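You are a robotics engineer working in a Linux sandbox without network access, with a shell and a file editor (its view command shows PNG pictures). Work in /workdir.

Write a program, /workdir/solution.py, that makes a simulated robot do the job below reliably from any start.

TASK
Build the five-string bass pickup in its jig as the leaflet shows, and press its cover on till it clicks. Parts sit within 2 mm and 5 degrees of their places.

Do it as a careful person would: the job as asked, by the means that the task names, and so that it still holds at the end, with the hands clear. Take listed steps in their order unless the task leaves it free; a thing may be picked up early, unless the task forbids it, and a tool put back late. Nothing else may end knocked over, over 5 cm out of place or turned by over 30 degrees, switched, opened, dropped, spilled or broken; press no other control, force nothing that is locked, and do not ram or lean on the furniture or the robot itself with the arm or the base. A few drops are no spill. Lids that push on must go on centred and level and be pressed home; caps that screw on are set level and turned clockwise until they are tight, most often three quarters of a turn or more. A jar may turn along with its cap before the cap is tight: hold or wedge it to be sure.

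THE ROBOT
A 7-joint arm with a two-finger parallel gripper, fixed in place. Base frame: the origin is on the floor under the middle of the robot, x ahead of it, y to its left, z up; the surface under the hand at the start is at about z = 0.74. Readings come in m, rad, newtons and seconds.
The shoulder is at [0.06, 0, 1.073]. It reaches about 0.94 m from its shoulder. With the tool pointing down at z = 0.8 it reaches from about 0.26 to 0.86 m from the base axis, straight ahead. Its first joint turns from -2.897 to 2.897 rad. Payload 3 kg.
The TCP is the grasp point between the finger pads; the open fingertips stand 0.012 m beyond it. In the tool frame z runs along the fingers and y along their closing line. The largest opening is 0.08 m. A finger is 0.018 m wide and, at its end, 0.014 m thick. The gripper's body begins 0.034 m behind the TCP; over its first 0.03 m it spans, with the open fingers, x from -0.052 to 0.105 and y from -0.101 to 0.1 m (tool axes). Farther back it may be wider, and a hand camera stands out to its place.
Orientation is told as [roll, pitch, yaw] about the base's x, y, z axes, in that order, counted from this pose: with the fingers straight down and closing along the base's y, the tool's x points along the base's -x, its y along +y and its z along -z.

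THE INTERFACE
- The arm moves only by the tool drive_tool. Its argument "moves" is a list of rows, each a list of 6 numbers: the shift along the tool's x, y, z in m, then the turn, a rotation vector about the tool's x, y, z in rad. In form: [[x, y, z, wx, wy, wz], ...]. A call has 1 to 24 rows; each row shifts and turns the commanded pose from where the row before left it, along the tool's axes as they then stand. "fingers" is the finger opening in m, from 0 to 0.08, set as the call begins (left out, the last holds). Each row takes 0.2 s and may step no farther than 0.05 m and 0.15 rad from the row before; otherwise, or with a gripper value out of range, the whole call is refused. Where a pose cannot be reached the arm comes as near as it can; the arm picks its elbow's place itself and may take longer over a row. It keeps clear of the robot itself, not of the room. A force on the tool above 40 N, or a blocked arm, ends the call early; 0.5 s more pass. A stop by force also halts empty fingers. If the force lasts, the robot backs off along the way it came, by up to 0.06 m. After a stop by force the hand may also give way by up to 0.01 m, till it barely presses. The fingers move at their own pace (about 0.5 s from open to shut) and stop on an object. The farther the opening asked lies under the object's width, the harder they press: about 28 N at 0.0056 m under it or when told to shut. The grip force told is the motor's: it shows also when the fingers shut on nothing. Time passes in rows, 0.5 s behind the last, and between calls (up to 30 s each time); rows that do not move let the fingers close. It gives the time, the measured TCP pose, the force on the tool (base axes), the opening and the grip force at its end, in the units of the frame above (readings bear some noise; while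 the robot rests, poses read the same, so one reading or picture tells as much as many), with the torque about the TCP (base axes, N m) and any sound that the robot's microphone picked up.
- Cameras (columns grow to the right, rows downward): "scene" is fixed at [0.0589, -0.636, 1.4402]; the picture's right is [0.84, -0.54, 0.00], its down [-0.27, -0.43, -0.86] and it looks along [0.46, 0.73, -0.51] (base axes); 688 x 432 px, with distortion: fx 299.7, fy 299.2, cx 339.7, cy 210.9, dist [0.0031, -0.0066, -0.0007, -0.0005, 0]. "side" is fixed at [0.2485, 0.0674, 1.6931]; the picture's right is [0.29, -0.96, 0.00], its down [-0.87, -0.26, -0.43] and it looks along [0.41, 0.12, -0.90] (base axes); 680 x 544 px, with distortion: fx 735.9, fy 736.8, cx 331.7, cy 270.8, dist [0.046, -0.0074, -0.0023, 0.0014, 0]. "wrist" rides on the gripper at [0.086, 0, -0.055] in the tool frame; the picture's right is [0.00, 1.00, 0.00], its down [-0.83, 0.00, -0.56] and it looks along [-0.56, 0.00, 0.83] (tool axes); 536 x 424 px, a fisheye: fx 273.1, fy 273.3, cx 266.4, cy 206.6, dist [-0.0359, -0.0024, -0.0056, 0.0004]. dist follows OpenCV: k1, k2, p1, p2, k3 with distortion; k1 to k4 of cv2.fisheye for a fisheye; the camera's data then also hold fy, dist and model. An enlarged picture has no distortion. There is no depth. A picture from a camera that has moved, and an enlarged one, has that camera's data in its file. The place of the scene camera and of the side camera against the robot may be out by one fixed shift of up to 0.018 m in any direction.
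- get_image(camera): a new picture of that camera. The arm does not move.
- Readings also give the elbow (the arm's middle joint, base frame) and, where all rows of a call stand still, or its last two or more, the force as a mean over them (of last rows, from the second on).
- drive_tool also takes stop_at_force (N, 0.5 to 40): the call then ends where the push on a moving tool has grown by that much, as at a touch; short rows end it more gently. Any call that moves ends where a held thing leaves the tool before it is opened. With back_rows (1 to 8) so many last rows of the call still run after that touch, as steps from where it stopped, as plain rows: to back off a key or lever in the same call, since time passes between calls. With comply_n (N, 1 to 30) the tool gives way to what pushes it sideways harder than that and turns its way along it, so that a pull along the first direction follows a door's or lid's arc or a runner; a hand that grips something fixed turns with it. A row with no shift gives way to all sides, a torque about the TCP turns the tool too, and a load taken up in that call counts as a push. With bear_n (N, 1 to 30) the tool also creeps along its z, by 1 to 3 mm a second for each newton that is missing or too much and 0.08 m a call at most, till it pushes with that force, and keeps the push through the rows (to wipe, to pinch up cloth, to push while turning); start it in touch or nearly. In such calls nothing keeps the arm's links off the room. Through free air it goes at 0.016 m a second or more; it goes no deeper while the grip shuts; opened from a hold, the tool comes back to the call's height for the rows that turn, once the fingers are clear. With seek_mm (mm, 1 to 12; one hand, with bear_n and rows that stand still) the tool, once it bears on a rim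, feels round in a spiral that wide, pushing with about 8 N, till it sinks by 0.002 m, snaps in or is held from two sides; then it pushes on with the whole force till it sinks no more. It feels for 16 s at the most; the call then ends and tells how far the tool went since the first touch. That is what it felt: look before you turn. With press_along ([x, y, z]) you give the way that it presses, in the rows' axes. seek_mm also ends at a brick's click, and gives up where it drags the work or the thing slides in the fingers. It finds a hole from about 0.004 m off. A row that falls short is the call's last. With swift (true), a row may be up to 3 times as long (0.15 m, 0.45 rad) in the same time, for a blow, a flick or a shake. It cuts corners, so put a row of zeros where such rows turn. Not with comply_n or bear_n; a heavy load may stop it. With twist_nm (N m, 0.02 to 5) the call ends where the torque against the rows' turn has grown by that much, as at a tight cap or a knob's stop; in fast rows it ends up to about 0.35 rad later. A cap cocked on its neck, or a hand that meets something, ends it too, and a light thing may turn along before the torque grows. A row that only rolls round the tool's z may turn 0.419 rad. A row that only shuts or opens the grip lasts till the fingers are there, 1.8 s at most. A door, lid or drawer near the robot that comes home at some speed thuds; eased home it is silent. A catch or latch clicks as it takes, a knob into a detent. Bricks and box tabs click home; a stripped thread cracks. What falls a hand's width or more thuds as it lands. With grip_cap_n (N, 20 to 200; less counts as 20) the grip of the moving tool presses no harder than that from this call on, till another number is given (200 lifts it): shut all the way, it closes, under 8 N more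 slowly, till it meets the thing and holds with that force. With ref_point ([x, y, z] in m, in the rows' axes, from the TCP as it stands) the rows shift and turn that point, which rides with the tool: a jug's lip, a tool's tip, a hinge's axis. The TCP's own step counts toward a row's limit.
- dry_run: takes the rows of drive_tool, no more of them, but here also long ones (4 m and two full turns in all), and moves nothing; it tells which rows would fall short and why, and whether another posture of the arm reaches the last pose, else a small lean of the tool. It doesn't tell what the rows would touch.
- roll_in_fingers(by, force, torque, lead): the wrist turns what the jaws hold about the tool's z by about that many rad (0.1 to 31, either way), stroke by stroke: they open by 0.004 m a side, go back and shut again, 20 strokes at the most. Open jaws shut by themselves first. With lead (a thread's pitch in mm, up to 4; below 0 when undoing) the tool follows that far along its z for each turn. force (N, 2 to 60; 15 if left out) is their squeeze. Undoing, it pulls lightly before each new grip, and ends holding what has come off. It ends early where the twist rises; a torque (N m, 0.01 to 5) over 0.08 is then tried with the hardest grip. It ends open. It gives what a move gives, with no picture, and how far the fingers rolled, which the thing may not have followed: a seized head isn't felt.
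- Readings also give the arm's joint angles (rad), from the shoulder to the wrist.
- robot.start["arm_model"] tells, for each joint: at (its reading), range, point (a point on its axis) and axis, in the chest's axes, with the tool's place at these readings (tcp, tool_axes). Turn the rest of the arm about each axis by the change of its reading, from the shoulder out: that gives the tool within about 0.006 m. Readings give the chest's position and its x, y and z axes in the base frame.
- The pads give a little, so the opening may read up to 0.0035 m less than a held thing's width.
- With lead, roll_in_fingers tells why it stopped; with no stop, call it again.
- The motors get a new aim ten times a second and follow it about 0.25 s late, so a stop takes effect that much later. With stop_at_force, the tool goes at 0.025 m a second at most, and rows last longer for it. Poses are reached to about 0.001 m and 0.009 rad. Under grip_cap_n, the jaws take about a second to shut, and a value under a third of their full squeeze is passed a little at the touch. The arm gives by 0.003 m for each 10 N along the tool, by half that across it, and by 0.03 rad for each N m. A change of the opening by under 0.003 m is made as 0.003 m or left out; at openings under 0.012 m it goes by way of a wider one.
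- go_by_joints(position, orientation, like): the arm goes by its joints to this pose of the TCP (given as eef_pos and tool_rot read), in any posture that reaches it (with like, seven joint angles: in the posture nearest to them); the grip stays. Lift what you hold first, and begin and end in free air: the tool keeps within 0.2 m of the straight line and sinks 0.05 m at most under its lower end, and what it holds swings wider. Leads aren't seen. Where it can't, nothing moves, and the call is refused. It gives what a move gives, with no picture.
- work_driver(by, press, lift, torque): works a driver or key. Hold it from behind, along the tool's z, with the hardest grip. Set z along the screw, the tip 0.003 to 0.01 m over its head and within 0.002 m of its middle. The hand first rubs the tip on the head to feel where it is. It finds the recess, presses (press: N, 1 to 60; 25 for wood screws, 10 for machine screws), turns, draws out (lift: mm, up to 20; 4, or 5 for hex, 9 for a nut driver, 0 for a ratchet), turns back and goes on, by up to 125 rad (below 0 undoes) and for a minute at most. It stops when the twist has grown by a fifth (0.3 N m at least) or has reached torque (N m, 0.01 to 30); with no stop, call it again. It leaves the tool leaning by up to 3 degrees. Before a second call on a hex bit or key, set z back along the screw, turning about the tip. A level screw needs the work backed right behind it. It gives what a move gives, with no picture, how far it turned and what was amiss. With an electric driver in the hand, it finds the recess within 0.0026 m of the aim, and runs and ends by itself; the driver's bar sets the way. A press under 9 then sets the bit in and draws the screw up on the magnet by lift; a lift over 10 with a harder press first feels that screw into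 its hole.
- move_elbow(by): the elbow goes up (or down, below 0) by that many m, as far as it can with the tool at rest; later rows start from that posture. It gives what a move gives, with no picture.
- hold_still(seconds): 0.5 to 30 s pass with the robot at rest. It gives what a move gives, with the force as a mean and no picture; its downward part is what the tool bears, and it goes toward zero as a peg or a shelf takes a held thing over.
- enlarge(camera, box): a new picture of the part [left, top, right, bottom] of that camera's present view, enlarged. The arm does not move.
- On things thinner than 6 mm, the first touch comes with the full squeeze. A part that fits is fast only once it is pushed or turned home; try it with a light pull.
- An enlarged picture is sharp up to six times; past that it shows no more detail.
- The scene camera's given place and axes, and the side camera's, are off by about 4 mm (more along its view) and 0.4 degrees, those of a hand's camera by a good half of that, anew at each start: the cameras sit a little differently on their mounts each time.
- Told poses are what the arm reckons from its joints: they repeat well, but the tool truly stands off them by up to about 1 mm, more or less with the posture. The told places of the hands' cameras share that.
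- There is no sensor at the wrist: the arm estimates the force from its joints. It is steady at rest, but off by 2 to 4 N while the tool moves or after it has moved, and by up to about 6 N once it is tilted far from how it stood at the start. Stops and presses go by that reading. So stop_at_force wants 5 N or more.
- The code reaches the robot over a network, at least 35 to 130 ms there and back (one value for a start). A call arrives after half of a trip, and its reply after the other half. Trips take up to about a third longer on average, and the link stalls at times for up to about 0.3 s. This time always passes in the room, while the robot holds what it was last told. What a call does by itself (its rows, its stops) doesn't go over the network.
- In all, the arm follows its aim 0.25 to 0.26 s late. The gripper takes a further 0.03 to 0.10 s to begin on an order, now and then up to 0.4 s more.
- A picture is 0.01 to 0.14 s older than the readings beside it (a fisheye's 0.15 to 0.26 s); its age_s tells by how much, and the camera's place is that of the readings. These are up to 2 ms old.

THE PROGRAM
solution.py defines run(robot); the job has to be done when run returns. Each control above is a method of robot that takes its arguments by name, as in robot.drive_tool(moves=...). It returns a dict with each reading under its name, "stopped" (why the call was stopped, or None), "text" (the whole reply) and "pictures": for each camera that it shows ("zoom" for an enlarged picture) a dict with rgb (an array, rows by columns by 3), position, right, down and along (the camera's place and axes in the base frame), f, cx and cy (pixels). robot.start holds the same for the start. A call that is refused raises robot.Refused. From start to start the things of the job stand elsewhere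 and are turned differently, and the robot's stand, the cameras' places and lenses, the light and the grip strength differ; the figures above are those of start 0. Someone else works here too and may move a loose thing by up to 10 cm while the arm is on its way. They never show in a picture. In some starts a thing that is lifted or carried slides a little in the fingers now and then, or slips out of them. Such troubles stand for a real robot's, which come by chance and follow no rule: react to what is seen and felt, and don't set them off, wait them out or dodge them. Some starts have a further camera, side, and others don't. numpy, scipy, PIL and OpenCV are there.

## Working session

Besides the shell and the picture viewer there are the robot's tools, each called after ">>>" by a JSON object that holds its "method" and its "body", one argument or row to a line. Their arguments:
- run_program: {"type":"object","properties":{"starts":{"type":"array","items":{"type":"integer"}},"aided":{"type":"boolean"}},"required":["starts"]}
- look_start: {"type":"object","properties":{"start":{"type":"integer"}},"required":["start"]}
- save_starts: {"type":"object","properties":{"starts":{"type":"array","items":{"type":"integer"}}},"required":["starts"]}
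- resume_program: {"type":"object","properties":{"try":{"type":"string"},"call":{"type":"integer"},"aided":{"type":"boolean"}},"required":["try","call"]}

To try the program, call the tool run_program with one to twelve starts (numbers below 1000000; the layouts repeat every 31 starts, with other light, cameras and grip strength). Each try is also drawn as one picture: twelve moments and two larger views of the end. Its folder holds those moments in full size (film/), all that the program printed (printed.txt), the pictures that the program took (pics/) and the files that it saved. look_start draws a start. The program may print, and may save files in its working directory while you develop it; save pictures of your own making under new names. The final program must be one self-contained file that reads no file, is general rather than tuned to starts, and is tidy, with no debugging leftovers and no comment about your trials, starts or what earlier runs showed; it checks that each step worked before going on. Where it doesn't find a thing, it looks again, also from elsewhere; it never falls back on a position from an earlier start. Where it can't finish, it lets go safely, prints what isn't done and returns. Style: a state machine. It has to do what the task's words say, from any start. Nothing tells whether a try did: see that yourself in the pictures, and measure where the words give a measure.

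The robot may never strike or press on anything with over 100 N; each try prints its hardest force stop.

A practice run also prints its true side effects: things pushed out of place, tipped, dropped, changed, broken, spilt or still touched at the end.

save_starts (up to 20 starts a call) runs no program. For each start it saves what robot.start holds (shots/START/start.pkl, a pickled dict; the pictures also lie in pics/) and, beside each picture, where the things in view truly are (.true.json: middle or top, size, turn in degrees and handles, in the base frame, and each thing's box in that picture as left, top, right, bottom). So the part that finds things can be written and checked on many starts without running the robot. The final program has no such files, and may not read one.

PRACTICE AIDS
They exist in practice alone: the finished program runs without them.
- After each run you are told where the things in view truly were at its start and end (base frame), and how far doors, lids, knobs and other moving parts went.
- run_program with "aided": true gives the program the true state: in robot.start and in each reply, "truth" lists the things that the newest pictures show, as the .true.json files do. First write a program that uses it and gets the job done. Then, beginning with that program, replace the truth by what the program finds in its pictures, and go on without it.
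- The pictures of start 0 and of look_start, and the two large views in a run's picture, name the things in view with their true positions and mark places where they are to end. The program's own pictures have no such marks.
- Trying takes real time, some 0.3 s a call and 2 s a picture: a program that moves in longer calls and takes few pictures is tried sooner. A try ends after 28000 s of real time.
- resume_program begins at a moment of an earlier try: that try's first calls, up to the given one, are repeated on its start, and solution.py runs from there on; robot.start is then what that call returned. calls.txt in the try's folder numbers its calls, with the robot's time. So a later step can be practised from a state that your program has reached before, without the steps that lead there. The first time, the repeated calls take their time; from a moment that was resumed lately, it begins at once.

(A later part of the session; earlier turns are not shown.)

```bash
cd /workdir && cat src/i_bench.py src/f_survey.py
```

```text
# ---------------------------------------------------------------- what is known of the bench

class Bench:
    """The jig, the parts built into it, and all that lies round it."""

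    def __init__(self, jig):
        self.jig, self.table = jig, jig[2, 3]
        self.frame = Thing("jig", jig, margin=1)
        self.leaflet, self.stands, self.loose = [], [], []
        self.built = {}
        self.empty_places, self.refuted = [], set()
        self.tone = None

    def things(self, without=None):
        things = [self.frame, *self.leaflet, *self.stands, *self.built.values(), *self.loose]
        return [thing for thing in things if thing is not without]

    def ground(self, without=None):
        return Ground(self.jig, self.things(without))

    def near(self, point, without=None, distance=0.2):
        return [thing for thing in self.things(without) if norm(thing.middle - point) < distance]

    def free_seats(self, kind):
        return [index for index in range(len(SEATS[kind])) if (kind, index) not in self.built]

    def next_kind(self):
        return next((kind for kind in SEATS if self.free_seats(kind)), None)

    def last_kind(self):
        return list(self.built.values())[-1].kind

    def build(self, kind, index):
        self.built[kind, index] = Thing(kind, self.jig @ SEATS[kind][index], margin=1, built=True)

    def off_seat(self, kind, index, T):
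        """How far the middle line of a part's upper side lies beside its place, and how far above or below."""
        reach = 0 if kind == "pole" else SHAPES[kind].high[0]
        ends = np.array([(x, 0, SIDES[kind] * MM) for x in (-reach, reach)])
        found = apply(inverse(self.jig @ SEATS[kind][index]) @ T, ends)
        misses = found[found[:, 0].argsort()] - ends
        return norm(misses[:, :2]).max(), max(misses[:, 2], key=abs)

    def take_stock(self, views, along, before):
        """Finds afresh all that lies up to so far along the jig and before it."""
        def region(places):
            x, y = ((places - self.jig[:2, 3]) @ self.jig[:2, :2]).T
            return (np.abs(x) < along) & (-before < y) & (y < 0.24) & (norm(places - SHOULDER[:2]) < 0.92)

        leaflet = find_leaflet(views, self.jig)
        self.leaflet, self.stands, self.loose = [leaflet] if leaflet else self.leaflet, [], []
        bounds = apply(self.jig, [(x, y, 0) for x in (-along - 0.06, along + 0.06) for y in (-before - 0.03, 0.27)])
        relief = Relief(views, bounds.min(axis=0), bounds.max(axis=0), self.table, blockers=blockers_of(self.leaflet))
        self.tone = tone = table_tone(views)
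        for kind in ("tray", "holder"):
            self.stands += find_things(kind, 1, relief, tone, self.things(), region)
        for kind in ("plate", "cover", "coil", "magnet", "pole"):
            wanted = len(self.free_seats(kind))
            doubts = [place for other, place in self.empty_places if other == kind]
            found = find_things(kind, wanted + len(doubts), relief, tone, self.things(), region) if wanted else []
            self.loose += sorted(found, key=lambda thing: self.doubt_of(thing, doubts) - thing.merit)[:wanted]
        if not any(map(self.is_on_work, self.loose)):
            self.refuted.clear()

    def doubt_of(self, thing, places):
        """What is taken off a thing's merit for the places near it at which a close look showed nothing."""
        reach = (100 if self.is_on_work(thing) else 8) * MM
        return sum(0.12 for place in places if norm(thing.middle - place) < reach)

    def search_near(self, part, views):
        """The part, if close views show it clearly within a few centimetres of where it was thought to be."""
        def region(places):
            return norm(places - part.middle[:2]) < 30 * MM

        relief = Relief(views, part.middle - 0.1, part.middle + 0.1, self.table)
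        found = find_things(part.kind, 1, relief, self.tone, self.things(without=part), region)
        return next((thing for thing in found if thing.agreement > 0.55), None)

    def is_at_seat(self, kind, index, T, views):
        """Whether a part that the views show at this pose is in its seat, or straight above it."""
        beside, above = self.off_seat(kind, index, T)
        is_there = shows_pole(views, self.jig @ SEATS[kind][index]) if kind == "pole" else above > -2 * MM
        return beside < 2.5 * MM and is_there

    def is_down(self, kind, index, T):
        return self.off_seat(kind, index, T)[1] < 1.2 * MM

    def sight_at_seat(self, kind, index, views):
        """The pose of the part that the views show in this seat or straight above it; None if they show none."""
        seat = self.jig @ SEATS[kind][index]
        steps, enough = [(0, 0, z * MM, 0, 0, 0) for z in (0, 2.5, 5, 8, 12)], 0.6
        if kind == "coil":  # It can also settle askew, with a pin in one of its pole holes.
            steps, enough = steps + [(x * MM, 0, 0, 0, 0, 0) for x in (-8, 8, -11, 11)], 0.8
        blockers = blockers_of(self.near(seat[:3, 3], without=self.built.get((kind, index)), distance=0.08))
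        T, agreement = best_fit(kind, seat, views, spread_of(kind, 1.5 * MM, 0.05), 2 * MM, blockers, steps, enough)
        return T if agreement > 0.3 and self.is_at_seat(kind, index, T, views) else None

    def note_poles_in_holes(self, views):
        """Counts poles as built that show in holes thought to be empty. Tells whether there were any.

        A seat that a close look has refuted is left out: a pole lying across the hole looks much the same."""
        views = views_of(views, self.frame.middle)
        free = self.free_seats("pole") if views and self.next_kind() == "pole" else []
        filled = [index for index in free
                  if ("pole", index) not in self.refuted and self.sight_at_seat("pole", index, views) is not None]
        for index in filled:
            self.build("pole", index)
        return bool(filled)

    def is_on_work(self, thing):
        """Whether a loose thing lies where the pickup is built."""
        points = apply(inverse(self.jig), thing.surface())
        return (np.abs(points[:, :2]) < [54 * MM, 27 * MM]).all(axis=1).any()

    def is_borne_out(self, thing):
        """Whether close views agree well enough with a thing.

        A pole's plain sides may fade into what it lies on, whereas the work is full of round edges that mimic one."""
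        if thing.kind != "pole":
            return thing.agreement > 0.4
        if any(thing.overlap(other) > 0.1 for other in self.built.values()):
            return thing.agreement > 0.55
        return thing.agreement > (0.3 if thing.on_table or is_toppled(thing) else 0.4)

    def uppermost(self, thing):
        """The thing itself, or the loose thing that has to come off it first."""
        return next((other for other in self.loose if other is not thing and thing.bears(other)
                     and other.middle[2] > thing.middle[2]), thing)

    def seat_goals(self, kind):
        """The poses that the next part of this kind may take in the jig."""
        yaws = np.radians(range(0, 360, 15) if kind == "pole" else (0, 180))
        seat = self.jig @ SEATS[kind][self.free_seats(kind)[0]]
        return [seat @ turn(Z * yaw) for yaw in yaws]

    def table_goals(self, part, ground, attitudes):
        """Poses, in these attitudes, at which the part has room on the table for what is to be done next."""
        places = apply(self.jig, grid((-0.3, -0.24), (0.3, 0.12), 15 * MM) @ np.eye(2, 3))
        places = places[np.abs(norm((places - SHOULDER)[:, :2]) - 0.56) < 0.16]
        gaps = cv2.distanceTransform((ground.heights < self.table + MM).astype(np.uint8), cv2.DIST_L2, 3) * MM
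        ample = (120 if part.kind == "pole" else 45) * MM
        goals = []
        for yaw in np.radians(range(0, 360, 30)):
            outline = apply(turn(Z * yaw) @ attitudes[0], part.shape.points[::10])
            room = gaps[ground.cells((places[:, None] + outline).reshape(-1, 3))].reshape(len(places), -1).min(axis=1)
            best = np.argmax(np.minimum(room, ample) - 0.03 * norm(places - part.middle))
            spot = flat_pose(*places[best], yaw)
            there = Thing(part.kind, spot @ attitudes[0])
            if tipping_ways(there, ground) if is_on_its_side(there) else is_easy(part.kind, there.T, ground):
                goals += [(room[best], spot @ attitude) for attitude in attitudes]
        most = max((room for room, _ in goals), default=0)
        return [goal for room, goal in goals if room > min(0.7 * most, 35 * MM)]


# ---------------------------------------------------------------- close looks

def reaches_in(view, point, doubt):
    """How far (in pixels, pass by pass) edges are sought for a thing that may be off by doubt."""
    first = doubt * view.focal / norm(view.camera[:3, 3] - point)
    return np.geomspace(max(first, 4), 2, 4)


def spread_of(kind, doubt, angle):
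    return np.r_[np.full(3, doubt), angle, angle, 0.001 if kind == "pole" else angle]


def best_fit(kind, guess, views, spread, doubt, blockers, steps=((0,) * 6,), enough=0.7):
    """The best fit that is reached from the guess or from some steps away from it."""
    best = guess, 0.0
    for step in steps:
        start = nudged(guess, np.asarray(step, float))
        reaches = reaches_in(views[-1], guess[:3, 3], doubt)
        found = fit(SHAPES[kind], start, views, spread, reaches, blockers)
        best = found if found[1] > best[1] + 0.04 else best
        if best[1] > enough:
            break
    return best


def fit_in_hand(kind, gripped, view):
    """The best fit of a held part, which may have slid or swung since it was gripped: the less, the likelier."""
    spread = spread_of(kind, np.array([0.6, 0.6, 1.2]) * MM, 0.04)
    reaches = reaches_in(view, apply(view.tool, gripped[:3, 3]), 2.5 * MM)
    slides = (0,) if kind == "pole" else range(-9, 10, 3)
    moves = itertools.product(slides, (0, -1.5, 2, 4, 7), (0, -3, 3, -7, 7, -12, 12, -18, 18))
    best, merit = None, -1.0
    for cost, slide, sag, swing in sorted((np.abs(move) @ (0.015, 0.008, 0.003), *move) for move in moves):
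        if merit > 0.85 - cost:
            break
        hand = shift(z=-sag * MM) @ view.tool @ shift(slide * MM) @ turn(Y * np.radians(swing))
        T, agreement = fit(SHAPES[kind], hand @ gripped, [view], spread, reaches)
        if agreement - cost > merit:
            best, merit = (T, agreement), agreement - cost
    return best


def vantages(eye, point, ground, twists):
    """Tool poses from which the hand camera looks down on a point, the best first."""
    azimuth = np.arctan2(*(point - SHOULDER)[1::-1])
    for distance, pitch, twist in itertools.product((0.2, 0.28), (15, 0, -15, -28), twists):
        yaw = azimuth + np.radians(twist)
        stand = eye.stand_off(point, distance, yaw, apply(turn(Z * yaw), Y * np.radians(pitch)))
        if strain_of(stand) < np.inf and ground.hand_room(stand, 0.08) > 25 * MM:
            yield stand


def shows_pole(views, seat):
    """Whether a pole's end shows at this seat: it is as bright as the coil round it, and an empty hole is dark."""
    def lightness(points):
        pixels = [np.clip(view.project(apply(seat, points)), 0, view.size - 1).astype(int) for view in views]
        return np.median([view.tones[at[:, 1], at[:, 0]].mean(axis=1) for view, at in zip(views, pixels)])

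    end, coil = np.array([circle(0, 0, SIDES["coil"] + 2.5, 2), circle(0, 0, SIDES["coil"], 7.5)]) * MM
    return lightness(end) > lightness(coil) - 0.7


def seen_again(part, guess, views, bench):
    """The part as close views show it, near the guess."""
    others = bench.near(part.middle, without=part)
    reaches = reaches_in(views[0], part.middle, 3 * MM)
    best = None
    for x, y in ((0, 0), (4, 0), (-4, 0), (0, 4), (0, -4)):
        thing = fit_thing(part.kind, shift(x * MM, y * MM) @ guess, views, bench.table, others, reaches)
        best = thing if best is None or thing.agreement > best.agreement else best
        if best.agreement > 0.7:
            break
    return best


# ---------------------------------------------------------------- the jig and the camera's mount

def jig_in(view):
    """The jig's pose if the view shows it. Its y axis points away from the robot."""
    foot = apply(view.tool, [-0.13, 0, 0])
    relief = Relief([view], foot - 0.33, foot + 0.33, TABLE_GUESS, 2 * MM, 11)
    warmth = relief.tones[6, ..., 0] - relief.tones[6, ..., 2]
    pads = cv2.GaussianBlur(warmth, (0, 0), 14) - cv2.GaussianBlur(warmth, (0, 0), 3) > 0.1
    places = relief.places(pads & relief.shown[6])
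    guesses = scan(relief, SHAPES["jig"], [shift()], places, np.radians(np.arange(0, 180, 3)), 0.03)
    for guess in itertools.islice(guesses, 3):
        T, agreement = fit(SHAPES["jig"], guess, [view], [0.005, 0.005, 0.003, 0.005, 0.005, 0.05], (4, 3, 2))
        if agreement > 0.5:
            return T if T[:3, 1] @ (T[:3, 3] - SHOULDER) > 0 else T @ turn(Z * np.pi)
    return None


def find_jig(arm, eye):
    """Sweeps the hand camera round the robot, the second time from other places."""
    here = to_polar(arm.pose)[1]
    for radius, azimuths in ((0.47, (30, 65, -5, -40, 100)), (0.56, range(-58, 120, 22))):
        for azimuth in sorted(np.radians(azimuths), key=lambda a: abs(a - here)):
            arm.travel(from_polar([radius, azimuth, 1.09, 0, 0, 0]))
            jig = jig_in(eye.enlarge([126, 20, 406, 290]))
            if jig is not None:
                return jig
    raise Trouble("the jig was not found")


def calibration_views(arm, eye, jig):
    shape, views = SHAPES["jig"], []
    azimuth = to_polar(jig @ pose(axes=DOWN))[1]
    for twist, pitch, roll in ((0, -15, 0), (-80, 10, 15), (-30, 20, 0), (50, 0, -20), (100, 25, 0), (170, 15, 0)):
        yaw = azimuth + np.radians(twist)
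        lean = apply(turn(Z * yaw), np.radians([roll, pitch, 0]))
        stand = eye.stand_off(apply(jig, shape.middle), 0.21, yaw, lean)
        if in_range(stand):
            arm.travel(stand, rest=3)
            views.append(eye.look(apply(jig, shape.corners)))
    return views


def calibrate(eye, jig, views):
    """Finds the camera's mount and the jig's pose that agree with the jig as seen from all sides."""
    def misses(x):
        mount, level = nudged(eye.told_mount, x[:6]), flat_pose(*x[6:])
        rows = [difference(level, view.tool @ mount @ T) / np.repeat([0.3 * MM, 0.002], 3) for view, T in seen]
        return np.r_[np.ravel(rows), x[:6] / 0.005]

    x = np.r_[np.zeros(6), jig[:3, 3], yaw_of(jig)]
    for reaches, doubt in (((30, 20, 14, 10, 6, 3, 2), 0.01), ((10, 6, 3, 2), 0.002), ((4, 3, 2), 0.002)):
        fits = [(view, *fit(SHAPES["jig"], jig, [view], [doubt] * 6, reaches)) for view in views]
        seen = [(view, inverse(view.camera) @ T) for view, T, agreement in fits if agreement > 0.35]
        if len(seen) >= 2:
            x = least_squares(misses, x, loss="soft_l1", x_scale=MM).x
            eye.mount, jig = nudged(eye.told_mount, x[:6]), flat_pose(*x[6:])
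    if len(seen) < 4 or np.abs(misses(x)).mean() > 1.5:
        return None
    return jig


def survey_stands(eye, jig, spots):
    """Yields a tool pose from which to view the table round each spot (given along and across the jig)."""
    yaw = yaw_of(jig) + np.pi / 2
    for along, across in spots:
        spot = apply(jig, [along, across, 0])
        for pitch in np.radians((18, 9, 0, -9, -18)):
            stand = eye.stand_off(spot, 0.34, yaw, apply(turn(Z * yaw), Y * pitch))
            if in_range(stand) and apply(inverse(jig), stand[:3, 3])[1] < 0.13:
                yield stand
                break
```

```bash
cd /workdir && cat src/j_job.py
```

```text
# ---------------------------------------------------------------- the job, as a state machine

State = Enum("State", "LOCATE SURVEY CHOOSE EXAMINE PICK DRAG TIP INSERT SET_DOWN CHECK PRESS RECOVER FINISH END")
# state: how the part is handled; way: the poses for that; then: the state after a pick.
Plan = namedtuple("Plan", "state part way then")

MOST_SETBACKS = 24
MOST_STEPS = 400
TABLE_DROP = 1.5 * MM
# What a fit or a plan may raise when a picture gives it nothing to work on.
RECKONING_ERRORS = (ArithmeticError, LookupError, ValueError, cv2.error)
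# Spots to look at (along and across the jig) and the reach of the search, for each survey in turn.
SURVEYS = [
    ([(a * s, b) for b, s in ((-0.16, 1), (0.0, -1), (0.15, 1)) for a in (-0.32, -0.16, 0, 0.16, 0.32)], (0.40, 0.30)),
    ([(a * s, b) for b, s in ((-0.24, 1), (-0.1, -1), (0.04, 1), (0.17, -1))
      for a in (-0.4, -0.24, -0.08, 0.08, 0.24, 0.4)], (0.5, 0.38)),
]
# Wrist twists (degrees, the best first) for two looks at a thing from different sides.
SIDES_TO_LOOK_FROM = ((-20, -50, 10, -85), (120, 90, 150, 60, 180))
# The part that each kind is lined up with.
BASES = {"magnet": "plate", "coil": "plate", "pole": "coil", "cover": "plate"}
FOOTPRINT = np.array([(a * 57, b * 30, 26) for a, b in QUADRANTS]) * MM


class Job:
    """Each state is the method of its name, which gives the next state."""

    def __init__(self, robot):
        self.arm = Arm(robot)
        self.eye = Eye(self.arm)
        self.bench = None
        self.plan = None
        self.gripped = self.held = None
        self.seat = None
        self.tried = []
        self.survey_turn = 0
        self.setbacks = []

    # ------------------------------------------------------------ moves that several states use

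    def go(self, goal, opening=None):
        body = [hand_points(0.08), hand_points(0.0)]
        if self.held is not None:
            body.append(apply(self.held, self.plan.part.shape.points[::3]))
        options = {} if opening is None else {"fingers": float(opening)}
        way = route(self.arm.pose, goal, self.bench.ground(), np.vstack(body))
        self.arm.follow(way[:4])
        self.arm.raise_elbow()
        self.arm.follow(way[4:], **options)
        self.arm.slide(goal, 20 * MM, rest=3, **options)

    def views_from_above(self, points):
        """Yields views of the points from two sides, as far as the arm can get there."""
        for twists in SIDES_TO_LOOK_FROM:
            stand = next(vantages(self.eye, points.mean(axis=0), self.bench.ground(), twists), None)
            if stand is not None:
                self.go(stand, 0.08)
                yield self.eye.look(points, 14)

    def let_go(self):
        self.held = None
        self.arm.fingers(self.plan.way.width + RELEASE)
        self.arm.slide(shift(*way_in(self.arm.pose) * 20 * MM) @ self.arm.pose, 5 * MM)

    def sight_jig(self, view, in_hand=()):
        """The jig's pose as this view shows it, and how well that agrees."""
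        blockers = [*in_hand, *blockers_of(self.bench.built.values())]
        return best_fit("jig", self.bench.jig, [view], np.repeat([1.5 * MM, 0.005], 3), 2.5 * MM, blockers)

    def sight_seat(self):
        """Looks at the held part and at its seat. Gives the jig's pose as that seat bears it out."""
        bench, part = self.bench, self.plan.part
        corners = apply(self.arm.pose @ self.held, part.shape.corners)
        view = self.eye.look(np.vstack([corners, apply(bench.jig, FOOTPRINT)]), 12)
        T, agreement = fit_in_hand(part.kind, self.gripped, view)
        if agreement < 0.35:
            raise Trouble(f"the {part.kind} does not show in the fingers")
        self.held, in_hand = inverse(view.tool) @ T, [(part.shape, T)]
        jig, agreement = self.sight_jig(view, in_hand)
        if part.kind in BASES:
            base = bench.built[BASES[part.kind], self.seat // len(HOLES)]
            move = jig @ inverse(bench.jig)
            others = [(t.shape, move @ t.T) for t in [bench.frame, *bench.built.values()] if t is not base]
            spread = [0.6 * MM, 0.6 * MM, 0.2 * MM, 0.002, 0.002, 0.01]
            T, base_agreement = best_fit(base.kind, move @ base.T, [view], spread, 1.2 * MM, in_hand + others)
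            if base_agreement > 0.25:
                return T @ inverse(base.T) @ bench.jig
        if agreement < 0.3:
            raise Trouble(f"the seat for the {part.kind} does not show")
        return jig

    def line_up(self, target):
        """Holds the part at the target and looks, till two looks agree on how it sits in the fingers.

        Gives the move by which the seat is off its known pose."""
        part = self.plan.part
        for _ in range(4):
            tool, corners = target @ inverse(self.held), apply(self.held, part.shape.corners)
            if lean_of(tool) > SEAT_LEAN:
                break
            self.arm.slide(tool, rest=3)
            jig = self.sight_seat()
            if norm(apply(self.held, part.shape.corners) - corners).max() < 2 * MM:
                return jig @ inverse(self.bench.jig)
        raise Trouble(f"the {part.kind} has shifted in the fingers")

    def centre(self, target):
        """Brings the held part to the target. What the arm's coarse steps leave is made up by a slight tilt."""
        arm, part = self.arm, self.plan.part
        play = HANDLING[part.kind].play * MM
        foot = part.shape.corners[part.shape.corners[:, 2] < 0.1 * MM]
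        for attempt in range(8):
            T = arm.pose @ self.held
            misses = apply(target, foot) - apply(T, foot)
            if norm(misses[:, :2]).max() < play * (1 + attempt / 8):
                return
            miss, lever = misses.mean(axis=0) * [1, 1, 0], T[:3, 3] - arm.pose[:3, 3]
            if part.kind == "pole" and norm(miss) < 0.8 * MM:
                tilt = turn(np.cross(lever, miss) / norm(lever) ** 2)
                arm.slide(pose(arm.pose[:3, 3], (tilt @ arm.pose)[:3, :3]), rest=3)
            else:
                arm.slide(target @ inverse(self.held), rest=3)

    # ------------------------------------------------------------ the states

    def locate(self):
        rough = find_jig(self.arm, self.eye)
        jig = calibrate(self.eye, rough, calibration_views(self.arm, self.eye, rough))
        if jig is None:
            raise Trouble("the views of the jig do not agree")
        self.bench = Bench(jig)
        return State.SURVEY

    def survey(self):
        spots, reach = SURVEYS[self.survey_turn % len(SURVEYS)]
        views = []
        for stand in survey_stands(self.eye, self.bench.jig, spots):
            if views:
                self.arm.travel(stand)
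            else:
                self.go(stand, 0.08)
            views.append(self.eye.enlarge([151, 92, 381, 290]))
        if self.bench.built:
            views += self.views_from_above(self.bench.frame.corners)
        has_grown = self.bench.note_poles_in_holes(views)
        self.bench.take_stock(views, *reach)
        return State.CHECK if has_grown else State.CHOOSE

    def choose(self):
        bench, kind = self.bench, self.bench.next_kind()
        if kind is None:
            return State.FINISH
        wanted = [thing for thing in bench.loose if thing.kind == kind]
        if not wanted:
            self.survey_turn += 1
            raise Trouble(f"no {kind} was found")
        self.plan = next(plans(bench, wanted, self.tried), None)
        if self.plan is None:
            self.tried.clear()
            self.survey_turn += 1
            raise Trouble(f"no {kind} can be reached")
        return self.plan.state if self.plan.part.close_views else State.EXAMINE

    def examine(self):
        bench, part = self.bench, self.plan.part
        views, seen = [], part
        for view in self.views_from_above(part.corners):
            views.append(view)
            seen = seen_again(part, seen.T, views, bench)
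            if part.on_table and seen.on_table and seen.agreement > 0.55:
                break
        if views and seen.agreement < 0.5:
            seen = bench.search_near(part, views) or seen
        if not views or not bench.is_borne_out(seen):
            bench.empty_places.append((part.kind, part.middle))
            raise Trouble(f"the {part.kind} is not where it was seen")
        bench.loose.remove(part)
        for index in bench.free_seats(part.kind):
            if bench.is_at_seat(part.kind, index, seen.T, views) and bench.is_down(part.kind, index, seen.T):
                bench.build(part.kind, index)
                return State.CHECK
        seen.close_views = views
        bench.loose.append(seen)
        return State.CHOOSE

    def pick(self):
        arm, part, grasp = self.arm, self.plan.part, self.plan.way
        up = way_in(grasp.tool)
        rise = part.corners[:, 2].max() - apply(grasp.tool, Z * FINGERTIP)[2] + 12 * MM
        self.go(shift(*up * rise) @ grasp.tool, grasp.opening)
        tool = self.follow_part(part) @ grasp.tool
        arm.settle(shift(*up * rise) @ tool)
        skims = part.on_table and apply(tool, hand_points(grasp.width))[:, 2].min() < self.bench.table + 1.5 * MM
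        touched = arm.feel(shift(*-up * 4 * MM * skims) @ tool)
        too_high = (arm.pose - tool)[:3, 3] @ up
        if touched and too_high > 2 * MM:
            self.tried.append(tool)
            raise Trouble(f"the fingers met something on their way to the {part.kind}")
        if too_high < -0.6 * MM and not skims:
            arm.slide(shift(*up * MM) @ arm.pose, rest=3)
        arm.fingers(0)
        if not -4.5 * MM < arm.opening - grasp.width < 2 * MM:
            self.tried.append(tool)
            arm.fingers(grasp.opening)
            raise Trouble(f"the fingers did not get the {part.kind}")
        self.gripped = self.held = shift(difference(arm.pose, tool)[0]) @ grasp.held
        self.bench.loose.remove(part)
        arm.slide(shift(*up * 15 * MM) @ arm.pose, 4 * MM, rest=0)
        return self.plan.then

    def follow_part(self, part):
        """Looks at the part from just above it, and gives the move by which it is off its known pose."""
        view = self.eye.look(part.corners, 14)
        others = blockers_of(self.bench.near(part.middle, without=part))
        spread = spread_of(part.kind, 2 * MM, 0.03)
        if part.on_table:
            upright = np.abs(part.T[2, :3])
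            spread *= np.r_[1 - 0.75 * upright, 0.03 + upright]
        T, agreement = best_fit(part.kind, part.T, [view], spread, 3 * MM, others)
        if agreement < 0.3:
            raise Trouble(f"the {part.kind} has been moved")
        if not part.on_table:
            T, _ = best_fit(part.kind, T, [*part.close_views, view], spread, 1.5 * MM, others)
        return T @ inverse(part.T)

    def insert(self):
        arm, bench, kind = self.arm, self.bench, self.plan.part.kind
        handling, self.seat = HANDLING[kind], bench.free_seats(kind)[0]
        ground, width = bench.ground(), self.plan.way.width

        def placing_now():
            return best_placing(self.held, width, bench.seat_goals(kind), ground, (handling.drop + 1) * MM, SEAT_LEAN)

        def over(goal, height):
            return shift(z=(handling.entry + height) * MM) @ goal

        arm.clicks = 0
        placing = placing_now()
        if placing is not None:
            self.go(over(placing.goal, 10) @ inverse(self.held))
            self.sight_seat()
            placing = placing_now()
        if placing is None:
            return State.SET_DOWN
        if norm(difference(arm.pose @ self.held, placing.goal)[3:]) > 0.5:
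            self.go(over(placing.goal, 10) @ inverse(self.held))
        for offset in ((0, 0), (0, 0), (0.6, 0), (-0.6, 0), (0, 0.6), (0, -0.6)):
            goal = self.line_up(over(placing.goal, 3)) @ placing.goal @ shift(*np.multiply(offset, MM))
            self.centre(over(goal, 3))
            height = (arm.pose @ self.held)[2, 3] - goal[2, 3]
            arm.feel(shift(z=placing.drop - height - 3 * MM) @ arm.pose)
            height = (arm.pose @ self.held)[2, 3] - goal[2, 3]
            if height < (handling.entry + placing.drop / MM) / 2 * MM:
                if placing.drop > 0:
                    arm.rise(1 * MM)
                bench.build(kind, self.seat)
                self.let_go()
                if kind == "cover":
                    return State.PRESS
                return State.CHOOSE if kind == "pole" and bench.free_seats(kind) else State.CHECK
            arm.rise(3 * MM)
        raise Trouble(f"the {kind} did not go into its seat")

    def set_down(self):
        """If the part was meant for its seat, the work is checked next: something there may be in the way."""
        arm, bench, part = self.arm, self.bench, self.plan.part
        ground, width = bench.ground(), self.plan.way.width
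        placings = (best_placing(self.held, width, bench.table_goals(part, ground, attitudes), ground, drop)
                    for drop in (TABLE_DROP, 15 * MM) for attitudes in ways_to_rest(part))
        placing = next(filter(None, placings), None)
        if placing is None:
            raise Trouble(f"there is no place to put the {part.kind}")
        self.go(shift(z=25 * MM) @ placing.tool)
        arm.feel(shift(z=-8 * MM) @ placing.tool)
        T = settle_on_table(part.shape, arm.pose @ self.held, bench.table)
        self.let_go()
        bench.loose.append(Thing(part.kind, canonical(part.kind, T), on_table=True))
        return State.CHECK if self.plan.then is State.INSERT and bench.built else State.CHOOSE

    def drag(self):
        arm, part = self.arm, self.plan.part
        tool, opening, path = self.plan.way
        self.tried.append(tool)
        self.go(shift(z=25 * MM) @ tool, opening)
        self.follow_part(part)
        if not arm.feel(shift(z=-5 * MM) @ tool):
            raise Trouble(f"the {part.kind} was not felt")
        arm.rub(path, 3 * MM, 7)
        arm.rise(20 * MM)
        self.bench.loose[self.bench.loose.index(part)] = Thing(part.kind, shift(*path[-1]) @ part.T)
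        return State.SURVEY

    def tip(self):
        """Strokes the part over in stages, and stops as it falls: more could stand it up again."""
        arm, part = self.arm, self.plan.part
        tool, opening, stroke = self.plan.way
        self.tried.append(tool)
        self.go(shift(z=18 * MM) @ tool, opening)
        tool = self.follow_part(part) @ tool
        arm.settle(shift(z=18 * MM) @ tool)
        if not arm.feel(shift(z=-5 * MM) @ tool):
            raise Trouble(f"the {part.kind} was not felt")
        brink = arm.pose[2, 3] - 0.2 * np.ptp(part.corners[:, 2])
        for _ in range(7):
            if arm.pose[2, 3] > brink:
                arm.rub([stroke / 7], 1 * MM, 8)
        arm.rise(20 * MM)
        return State.SURVEY

    def check(self):
        """Looks at the uppermost layer of the pickup from two sides."""
        bench, kind = self.bench, self.bench.last_kind()
        views = list(self.views_from_above(bench.frame.corners))
        for view in views:
            view.tool = bench.jig @ inverse(self.sight_jig(view)[0]) @ view.tool
        for index in [index for other, index in bench.built if other == kind]:
            thing, T = bench.built[kind, index], bench.sight_at_seat(kind, index, views)
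            is_home = T is not None and (thing.felt_home or bench.is_down(kind, index, T))
            if self.arm.clicks if kind == "cover" else is_home:
                continue
            if T is not None and thing.presses < 2:
                self.seat = index
                return State.PRESS
            del bench.built[kind, index]
            bench.refuted.add((kind, index))
            raise Trouble(f"a {kind} does not sit in its place")
        return State.CHOOSE

    def press(self):
        arm, kind = self.arm, self.bench.last_kind()
        thing = self.bench.built[kind, self.seat]
        ways = presses(thing, self.bench.ground(without=thing))
        if not ways:
            raise Trouble(f"there is no room to press on the {kind}")
        tool, opening = ways[0]
        self.go(shift(z=(HANDLING[kind].entry + 8) * MM) @ tool, opening)
        arm.settle(shift(z=(HANDLING[kind].entry + 8) * MM) @ tool)
        arm.feel(shift(z=-4 * MM) @ tool)
        thing.presses, thing.felt_home = thing.presses + 1, arm.pose[2, 3] < tool[2, 3] + 1.2 * MM
        for force in (28, 33):
            if kind == "cover" and not arm.clicks:
                arm.feel(shift(z=-20 * MM) @ tool, force=force)
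        arm.rise(20 * MM)
        return State.CHECK

    def recover(self):
        if len(self.setbacks) > MOST_SETBACKS:
            return State.FINISH
        if self.bench is None:
            return State.LOCATE
        if self.held is not None:
            self.arm.fingers(0)
        if self.held is None or self.arm.opening < 3 * MM:
            self.held = None
            self.arm.fingers(self.arm.opening + RELEASE)
        if self.arm.upper_arm_twist > 1.4:
            self.go(from_polar([0.4, to_polar(self.arm.pose)[1], TABLE_GUESS + 0.26, 0, 0, 0]))
            self.arm.unwind()
        return State.SURVEY if self.held is None else State.SET_DOWN

    def finish(self):
        if self.held is not None:
            self.arm.feel(shift(z=self.bench.table - self.arm.pose[2, 3]) @ self.arm.pose)
            self.let_go()
        self.arm.rise(max(TABLE_GUESS + 0.16 - self.arm.pose[2, 3], 0.01), 20 * MM)
        return State.END

    def report(self):
        missing = {kind: len(self.bench.free_seats(kind) if self.bench else SEATS[kind]) for kind in SEATS}
        undone = [f"{count} x {kind} not fitted" for kind, count in missing.items() if count]
        if undone or not self.arm.clicks:
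            print("Not done:", ", ".join([*undone, "the cover has not clicked"]))
            print("Last trouble:", self.setbacks[-1] if self.setbacks else "too many steps")
        else:
            print("The pickup is built and its cover has clicked home.")


def ways_to_rest(part):
    """Sets of attitudes in which the part may be put on the table, the most useful first.

    A lying pole is best let go at a tilt from which it settles upright."""
    if not is_toppled(part):
        return [[resting(part.shape)]]
    if is_on_its_side(part):
        return [[resting(part.shape, roll=90)]]
    standing = [[resting(part.shape, pitch=end + side * tilt) for end in (0, 180) for side in (1, -1)]
                for tilt in (13, 17)]
    return standing + [[resting(part.shape, pitch=pitch) for pitch in (90, -90)]]


def plans(bench, wanted, tried):
    """Yields ways to get on with one of the wanted parts, the most direct first."""
    def carry(part, ground, goals, drop, then):
        grasp = best_grasp(part, goals, ground, drop, SEAT_LEAN if then is State.INSERT else np.inf, tried)
        if grasp:
            yield Plan(State.PICK, part, grasp, then)

    def aside(part):
        ground = bench.ground(without=part)
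        if is_on_its_side(part) and part.on_table:
            for way in sorted(tipping_ways(part, ground), key=lambda way: is_among(way[0], tried)):
                yield Plan(State.TIP, part, way, None)
        for attitudes in ways_to_rest(part):
            yield from carry(part, ground, bench.table_goals(part, ground, attitudes), TABLE_DROP, State.SET_DOWN)
        ways = presses(part, ground) if part.kind != "pole" else []
        for tool, opening in [way for way in ways if not is_among(way[0], tried)][:6]:
            path = drag_path(part, tool, opening, ground)
            if path is not None:
                yield Plan(State.DRAG, part, (tool, opening, path), None)

    strays = [thing for thing in bench.loose if bench.is_on_work(thing)]
    parts = sorted(map(bench.uppermost, strays or wanted),
                   key=lambda part: (not part.close_views, norm(part.middle - bench.jig[:3, 3])))
    for part in parts:
        if part in wanted and not is_toppled(part) and all(stray is part for stray in strays):
            drop = HANDLING[part.kind].drop * MM
            yield from carry(part, bench.ground(without=part), bench.seat_goals(part.kind), drop, State.INSERT)
    for part in parts:
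        if not part.close_views:
            yield Plan(State.EXAMINE, part, None, None)
        yield from aside(part)
    for other in bench.loose:
        if other not in parts and any(gap_between(other, part) < 30 * MM for part in parts):
            yield from aside(other)


def run(robot):
    job = Job(robot)
    state = State.LOCATE
    for step in itertools.count():
        if step == MOST_STEPS:
            state = State.FINISH
        try:
            state = getattr(job, state.name.lower())()
        except (Trouble, robot.Refused, *RECKONING_ERRORS) as trouble:
            job.setbacks.append(str(trouble))
            state = State.END if state is State.FINISH else State.RECOVER
        if state is State.END:
            break
    job.report()
```

```bash
cd /workdir && cat dev/t_pics.py | head -50; cat src/d_eye.py | sed -n 1,144p; ls runs | tail -40; nproc
```

```text
"""offline views from a run's pics/"""
exec(open('lib.py').read()); exec(open('dev/tools.py').read())
import sys,glob,json,os,re
def pics_of(d):
    fs=sorted(glob.glob(d+'/pics/*_zoom.json'),key=lambda f:int(os.path.basename(f).split('_')[0]))
    return fs
def pic(f):
    p=json.load(open(f)); p['rgb']=cv2.imread(f.replace('.json','.png'))[...,::-1].copy(); return p
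class E: pass
def eye_of(d):
    e=E(); e.told_mount=pose([0.086,0,-0.055],np.array([[0,1,0],[-0.83,0,-0.56],[-0.56,0,0.83]]).T)
    return e
if __name__=='__main__':
    d=sys.argv[1]
    for f in pics_of(d)[int(sys.argv[2]):int(sys.argv[3]) or None]:
        p=json.load(open(f)); pos=np.array(p['position']); al=np.array(p['along']); hit=pos+al*(0.745-pos[2])/al[2]
        print(os.path.basename(f),pos,'hit',hit[:2]*1e3,p['f'])


# ---------------------------------------------------------------- the hand camera

def camera_pose(picture):
    u, _, v = np.linalg.svd(np.array([picture["right"], picture["down"], picture["along"]]).T)
    return pose(picture["position"], u @ v)


class View:
    """An enlarged (undistorted) picture of the hand camera."""

    def __init__(self, picture, eye, opening):
        self.eye, self.rgb = eye, picture["rgb"]
        self.focal, self.centre = picture["f"], np.array([picture["cx"], picture["cy"]])
        self.size = np.array(self.rgb.shape[1::-1])
        self.tool = camera_pose(picture) @ inverse(eye.told_mount)
        self.hand = hand_shape(round(opening, 4))
        self.tones = cv2.GaussianBlur(np.log(self.rgb.astype(np.float32) + 15), (0, 0), 0.9)

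    @property
    def camera(self):
        return self.tool @ self.eye.mount

    def project(self, points):
        local = apply(inverse(self.camera), points)
        return local[..., :2] / np.maximum(local[..., 2:], 1e-3) * self.focal + self.centre

    def inside(self, pixels, margin=0):
        return ((pixels >= margin) & (pixels <= self.size - 1 - margin)).all(axis=-1)

    def hidden(self, points, blockers=()):
        """Which points lie behind the hand or behind one of the (shape, pose) blockers."""
        hidden = np.zeros(len(points), bool)
        for shape, T in [(self.hand, self.tool), *blockers]:
            to_shape = inverse(T)
            hidden |= shape.hides(apply(to_shape, self.camera[:3, 3]), apply(to_shape, points))
        return hidden

    def clear_mask(self, blockers=()):
        """1 where the picture is free of the fingers and of the blockers."""
        mask = np.ones(self.rgb.shape[:2], np.float32)
        bodies = [apply(self.tool, solid.corners) for solid in self.hand.solids[1:]]
        for points in bodies + [apply(T, shape.points) for shape, T in blockers]:
            points = points[apply(inverse(self.camera), points)[:, 2] > 0.02]
            if len(points):
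                cv2.fillConvexPoly(mask, cv2.convexHull(self.project(points).round().astype(np.int32)), 0)
        return cv2.erode(mask, np.ones((9, 9)), borderValue=0)


class Eye:
    """Takes views, and knows how the camera truly sits on the hand."""

    def __init__(self, arm):
        self.arm = arm
        self.lens = arm.reply["pictures"]["wrist"]
        self.told_mount = inverse(arm.pose) @ camera_pose(self.lens)
        self.mount = self.told_mount

    def fisheye_pixels(self, points):
        lens = self.lens
        local = apply(inverse(self.arm.pose @ self.mount), points)
        angle = np.arctan2(norm(local[:, :2]), local[:, 2])
        radius = angle * np.polyval([*lens["dist"][::-1], 1], angle ** 2)
        return unit(local[:, :2]) * radius[:, None] * [lens["f"], lens["fy"]] + [lens["cx"], lens["cy"]]

    def look(self, points, margin=6):
        """An enlarged view that shows the points."""
        pixels = self.fisheye_pixels(points)
        limit = np.array(self.lens["rgb"].shape[1::-1]) - 1
        middle = np.clip((pixels.min(axis=0) + pixels.max(axis=0)) / 2, 0, limit)
        half = np.maximum(np.ptp(pixels, axis=0) / 2 + margin, 40)
        return self.enlarge(np.r_[np.maximum(middle - half, 0), np.minimum(middle + half, limit)])

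    def enlarge(self, box):
        reply = self.arm.robot.enlarge(camera="wrist", box=[int(round(v)) for v in box])
        return View(reply["pictures"]["zoom"], self, self.arm.opening)

    def stand_off(self, point, distance, yaw, lean=(0, 0, 0)):
        """The tool pose from which the camera looks straight at the point."""
        axes = tool_pose((0, 0, 0), yaw, lean)
        return shift(*(point - apply(axes @ self.mount, Z * distance))) @ axes


# ---------------------------------------------------------------- fitting shapes to views

Match = namedtuple("Match", "points pixels normals weights expected")


def match_edges(shape, T, view, reach, blockers=()):
    """Looks across each visible edge of the shape for the nearest edge in the picture."""
    index = shape.visible(apply(inverse(T), view.camera[:3, 3]))
    points = apply(T, shape.points[index])
    pixels = view.project(points)
    shown = view.inside(pixels, reach + 3) & ~view.hidden(points, blockers)
    index, pixels = index[shown], pixels[shown]
    if not len(index):
        return Match(np.zeros((0, 3)), pixels, pixels, np.zeros(0), 0.0)
    along = unit(view.project(apply(T, shape.points[index] + 0.1 * MM * shape.tangents[index])) - pixels)
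    across = along[:, ::-1] * [1, -1]
    steps = np.arange(-np.ceil(reach) - 1, np.ceil(reach) + 1.1, 0.5)
    profile = 0
    for offset in (-1.5, 0, 1.5):
        probes = ((pixels + offset * along)[:, None] + steps[:, None] * across[:, None]).astype(np.float32)
        profile = profile + cv2.remap(view.tones, probes[..., 0], probes[..., 1], cv2.INTER_CUBIC) / 3
    slope = norm(profile[:, 2:] - profile[:, :-2])
    before, here, after, steps = slope[:, :-2], slope[:, 1:-1], slope[:, 2:], steps[2:-2]
    merit = np.where((here > before) & (here >= after), np.minimum(here, 0.15), 0)
    merit = merit * np.exp(-0.5 * (steps / (0.6 * reach)) ** 2)
    best = np.arange(len(index)), merit.argmax(axis=1)
    bend = np.minimum(before[best] - 2 * here[best] + after[best], -1e-9)
    offsets = steps[best[1]] + 0.25 * (before[best] - after[best]) / bend
    weights = np.clip((here[best] - 0.035) / 0.1, 0, 1) * (merit[best] > 0) * shape.weights[index]
    found = weights > 0
    return Match(shape.points[index][found], (pixels + offsets[:, None] * across)[found],
                 across[found], weights[found], shape.weights[index].sum())


def edge_equations(match, T, view, reach):
    """Normal equations for a step of T, and how much of the edges agree with the picture."""
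    in_camera = inverse(view.camera) @ T
    local = apply(in_camera, match.points)
    ray = local[:, :2] / local[:, 2:]
    misses = ((ray * view.focal + view.centre - match.pixels) * match.normals).sum(axis=1)
    pull = np.c_[match.normals, -(match.normals * ray).sum(axis=1)] * view.focal / local[:, 2:]
    pull = pull @ in_camera[:3, :3]
    J = np.c_[pull, np.cross(match.points, pull)]
    weights = match.weights / (1 + (misses / (0.3 * reach)) ** 2) / 4
    agreement = (match.weights * np.exp(-0.5 * misses ** 2)).sum()
    return J.T @ (J * weights[:, None]), J.T @ (weights * misses), agreement


def fit(shape, guess, views, spread, reaches=(8, 5, 3, 2), blockers=(), start=None):
    """The pose near the guess (spread: its doubt along its own six axes) that suits the views best.

    Also gives the share of the visible edges that the pictures bear out."""
    prior = np.diag(np.asarray(spread, float) ** -2)
    T = guess if start is None else start
    for reach in reaches:
        matches = [match_edges(shape, T, view, reach, blockers) for view in views]
        for _ in range(3):
            H, g, agreement = map(sum, zip(*[edge_equations(m, T, v, reach) for m, v in zip(matches, views)]))
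            T = nudged(T, -np.linalg.solve(H + prior, g + prior @ difference(guess, T)))
    return T, agreement / max(sum(m.expected for m in matches), 10)
050_start286
051_start286
052_start286
053_start286
054_start286
055_start317
055_start319
055_start329
055_start331
055_start335
055_start337
056_start310
056_start313
056_start322
056_start326
056_start333
056_start339
057_start339
058_start339
059_start339
060_start339
061_start339
062_start311
062_start312
062_start314
062_start315
062_start316
062_start370
063_start318
063_start320
063_start321
063_start323
063_start324
063_start325
064_start327
064_start328
064_start330
064_start332
064_start334
064_start336
2
```

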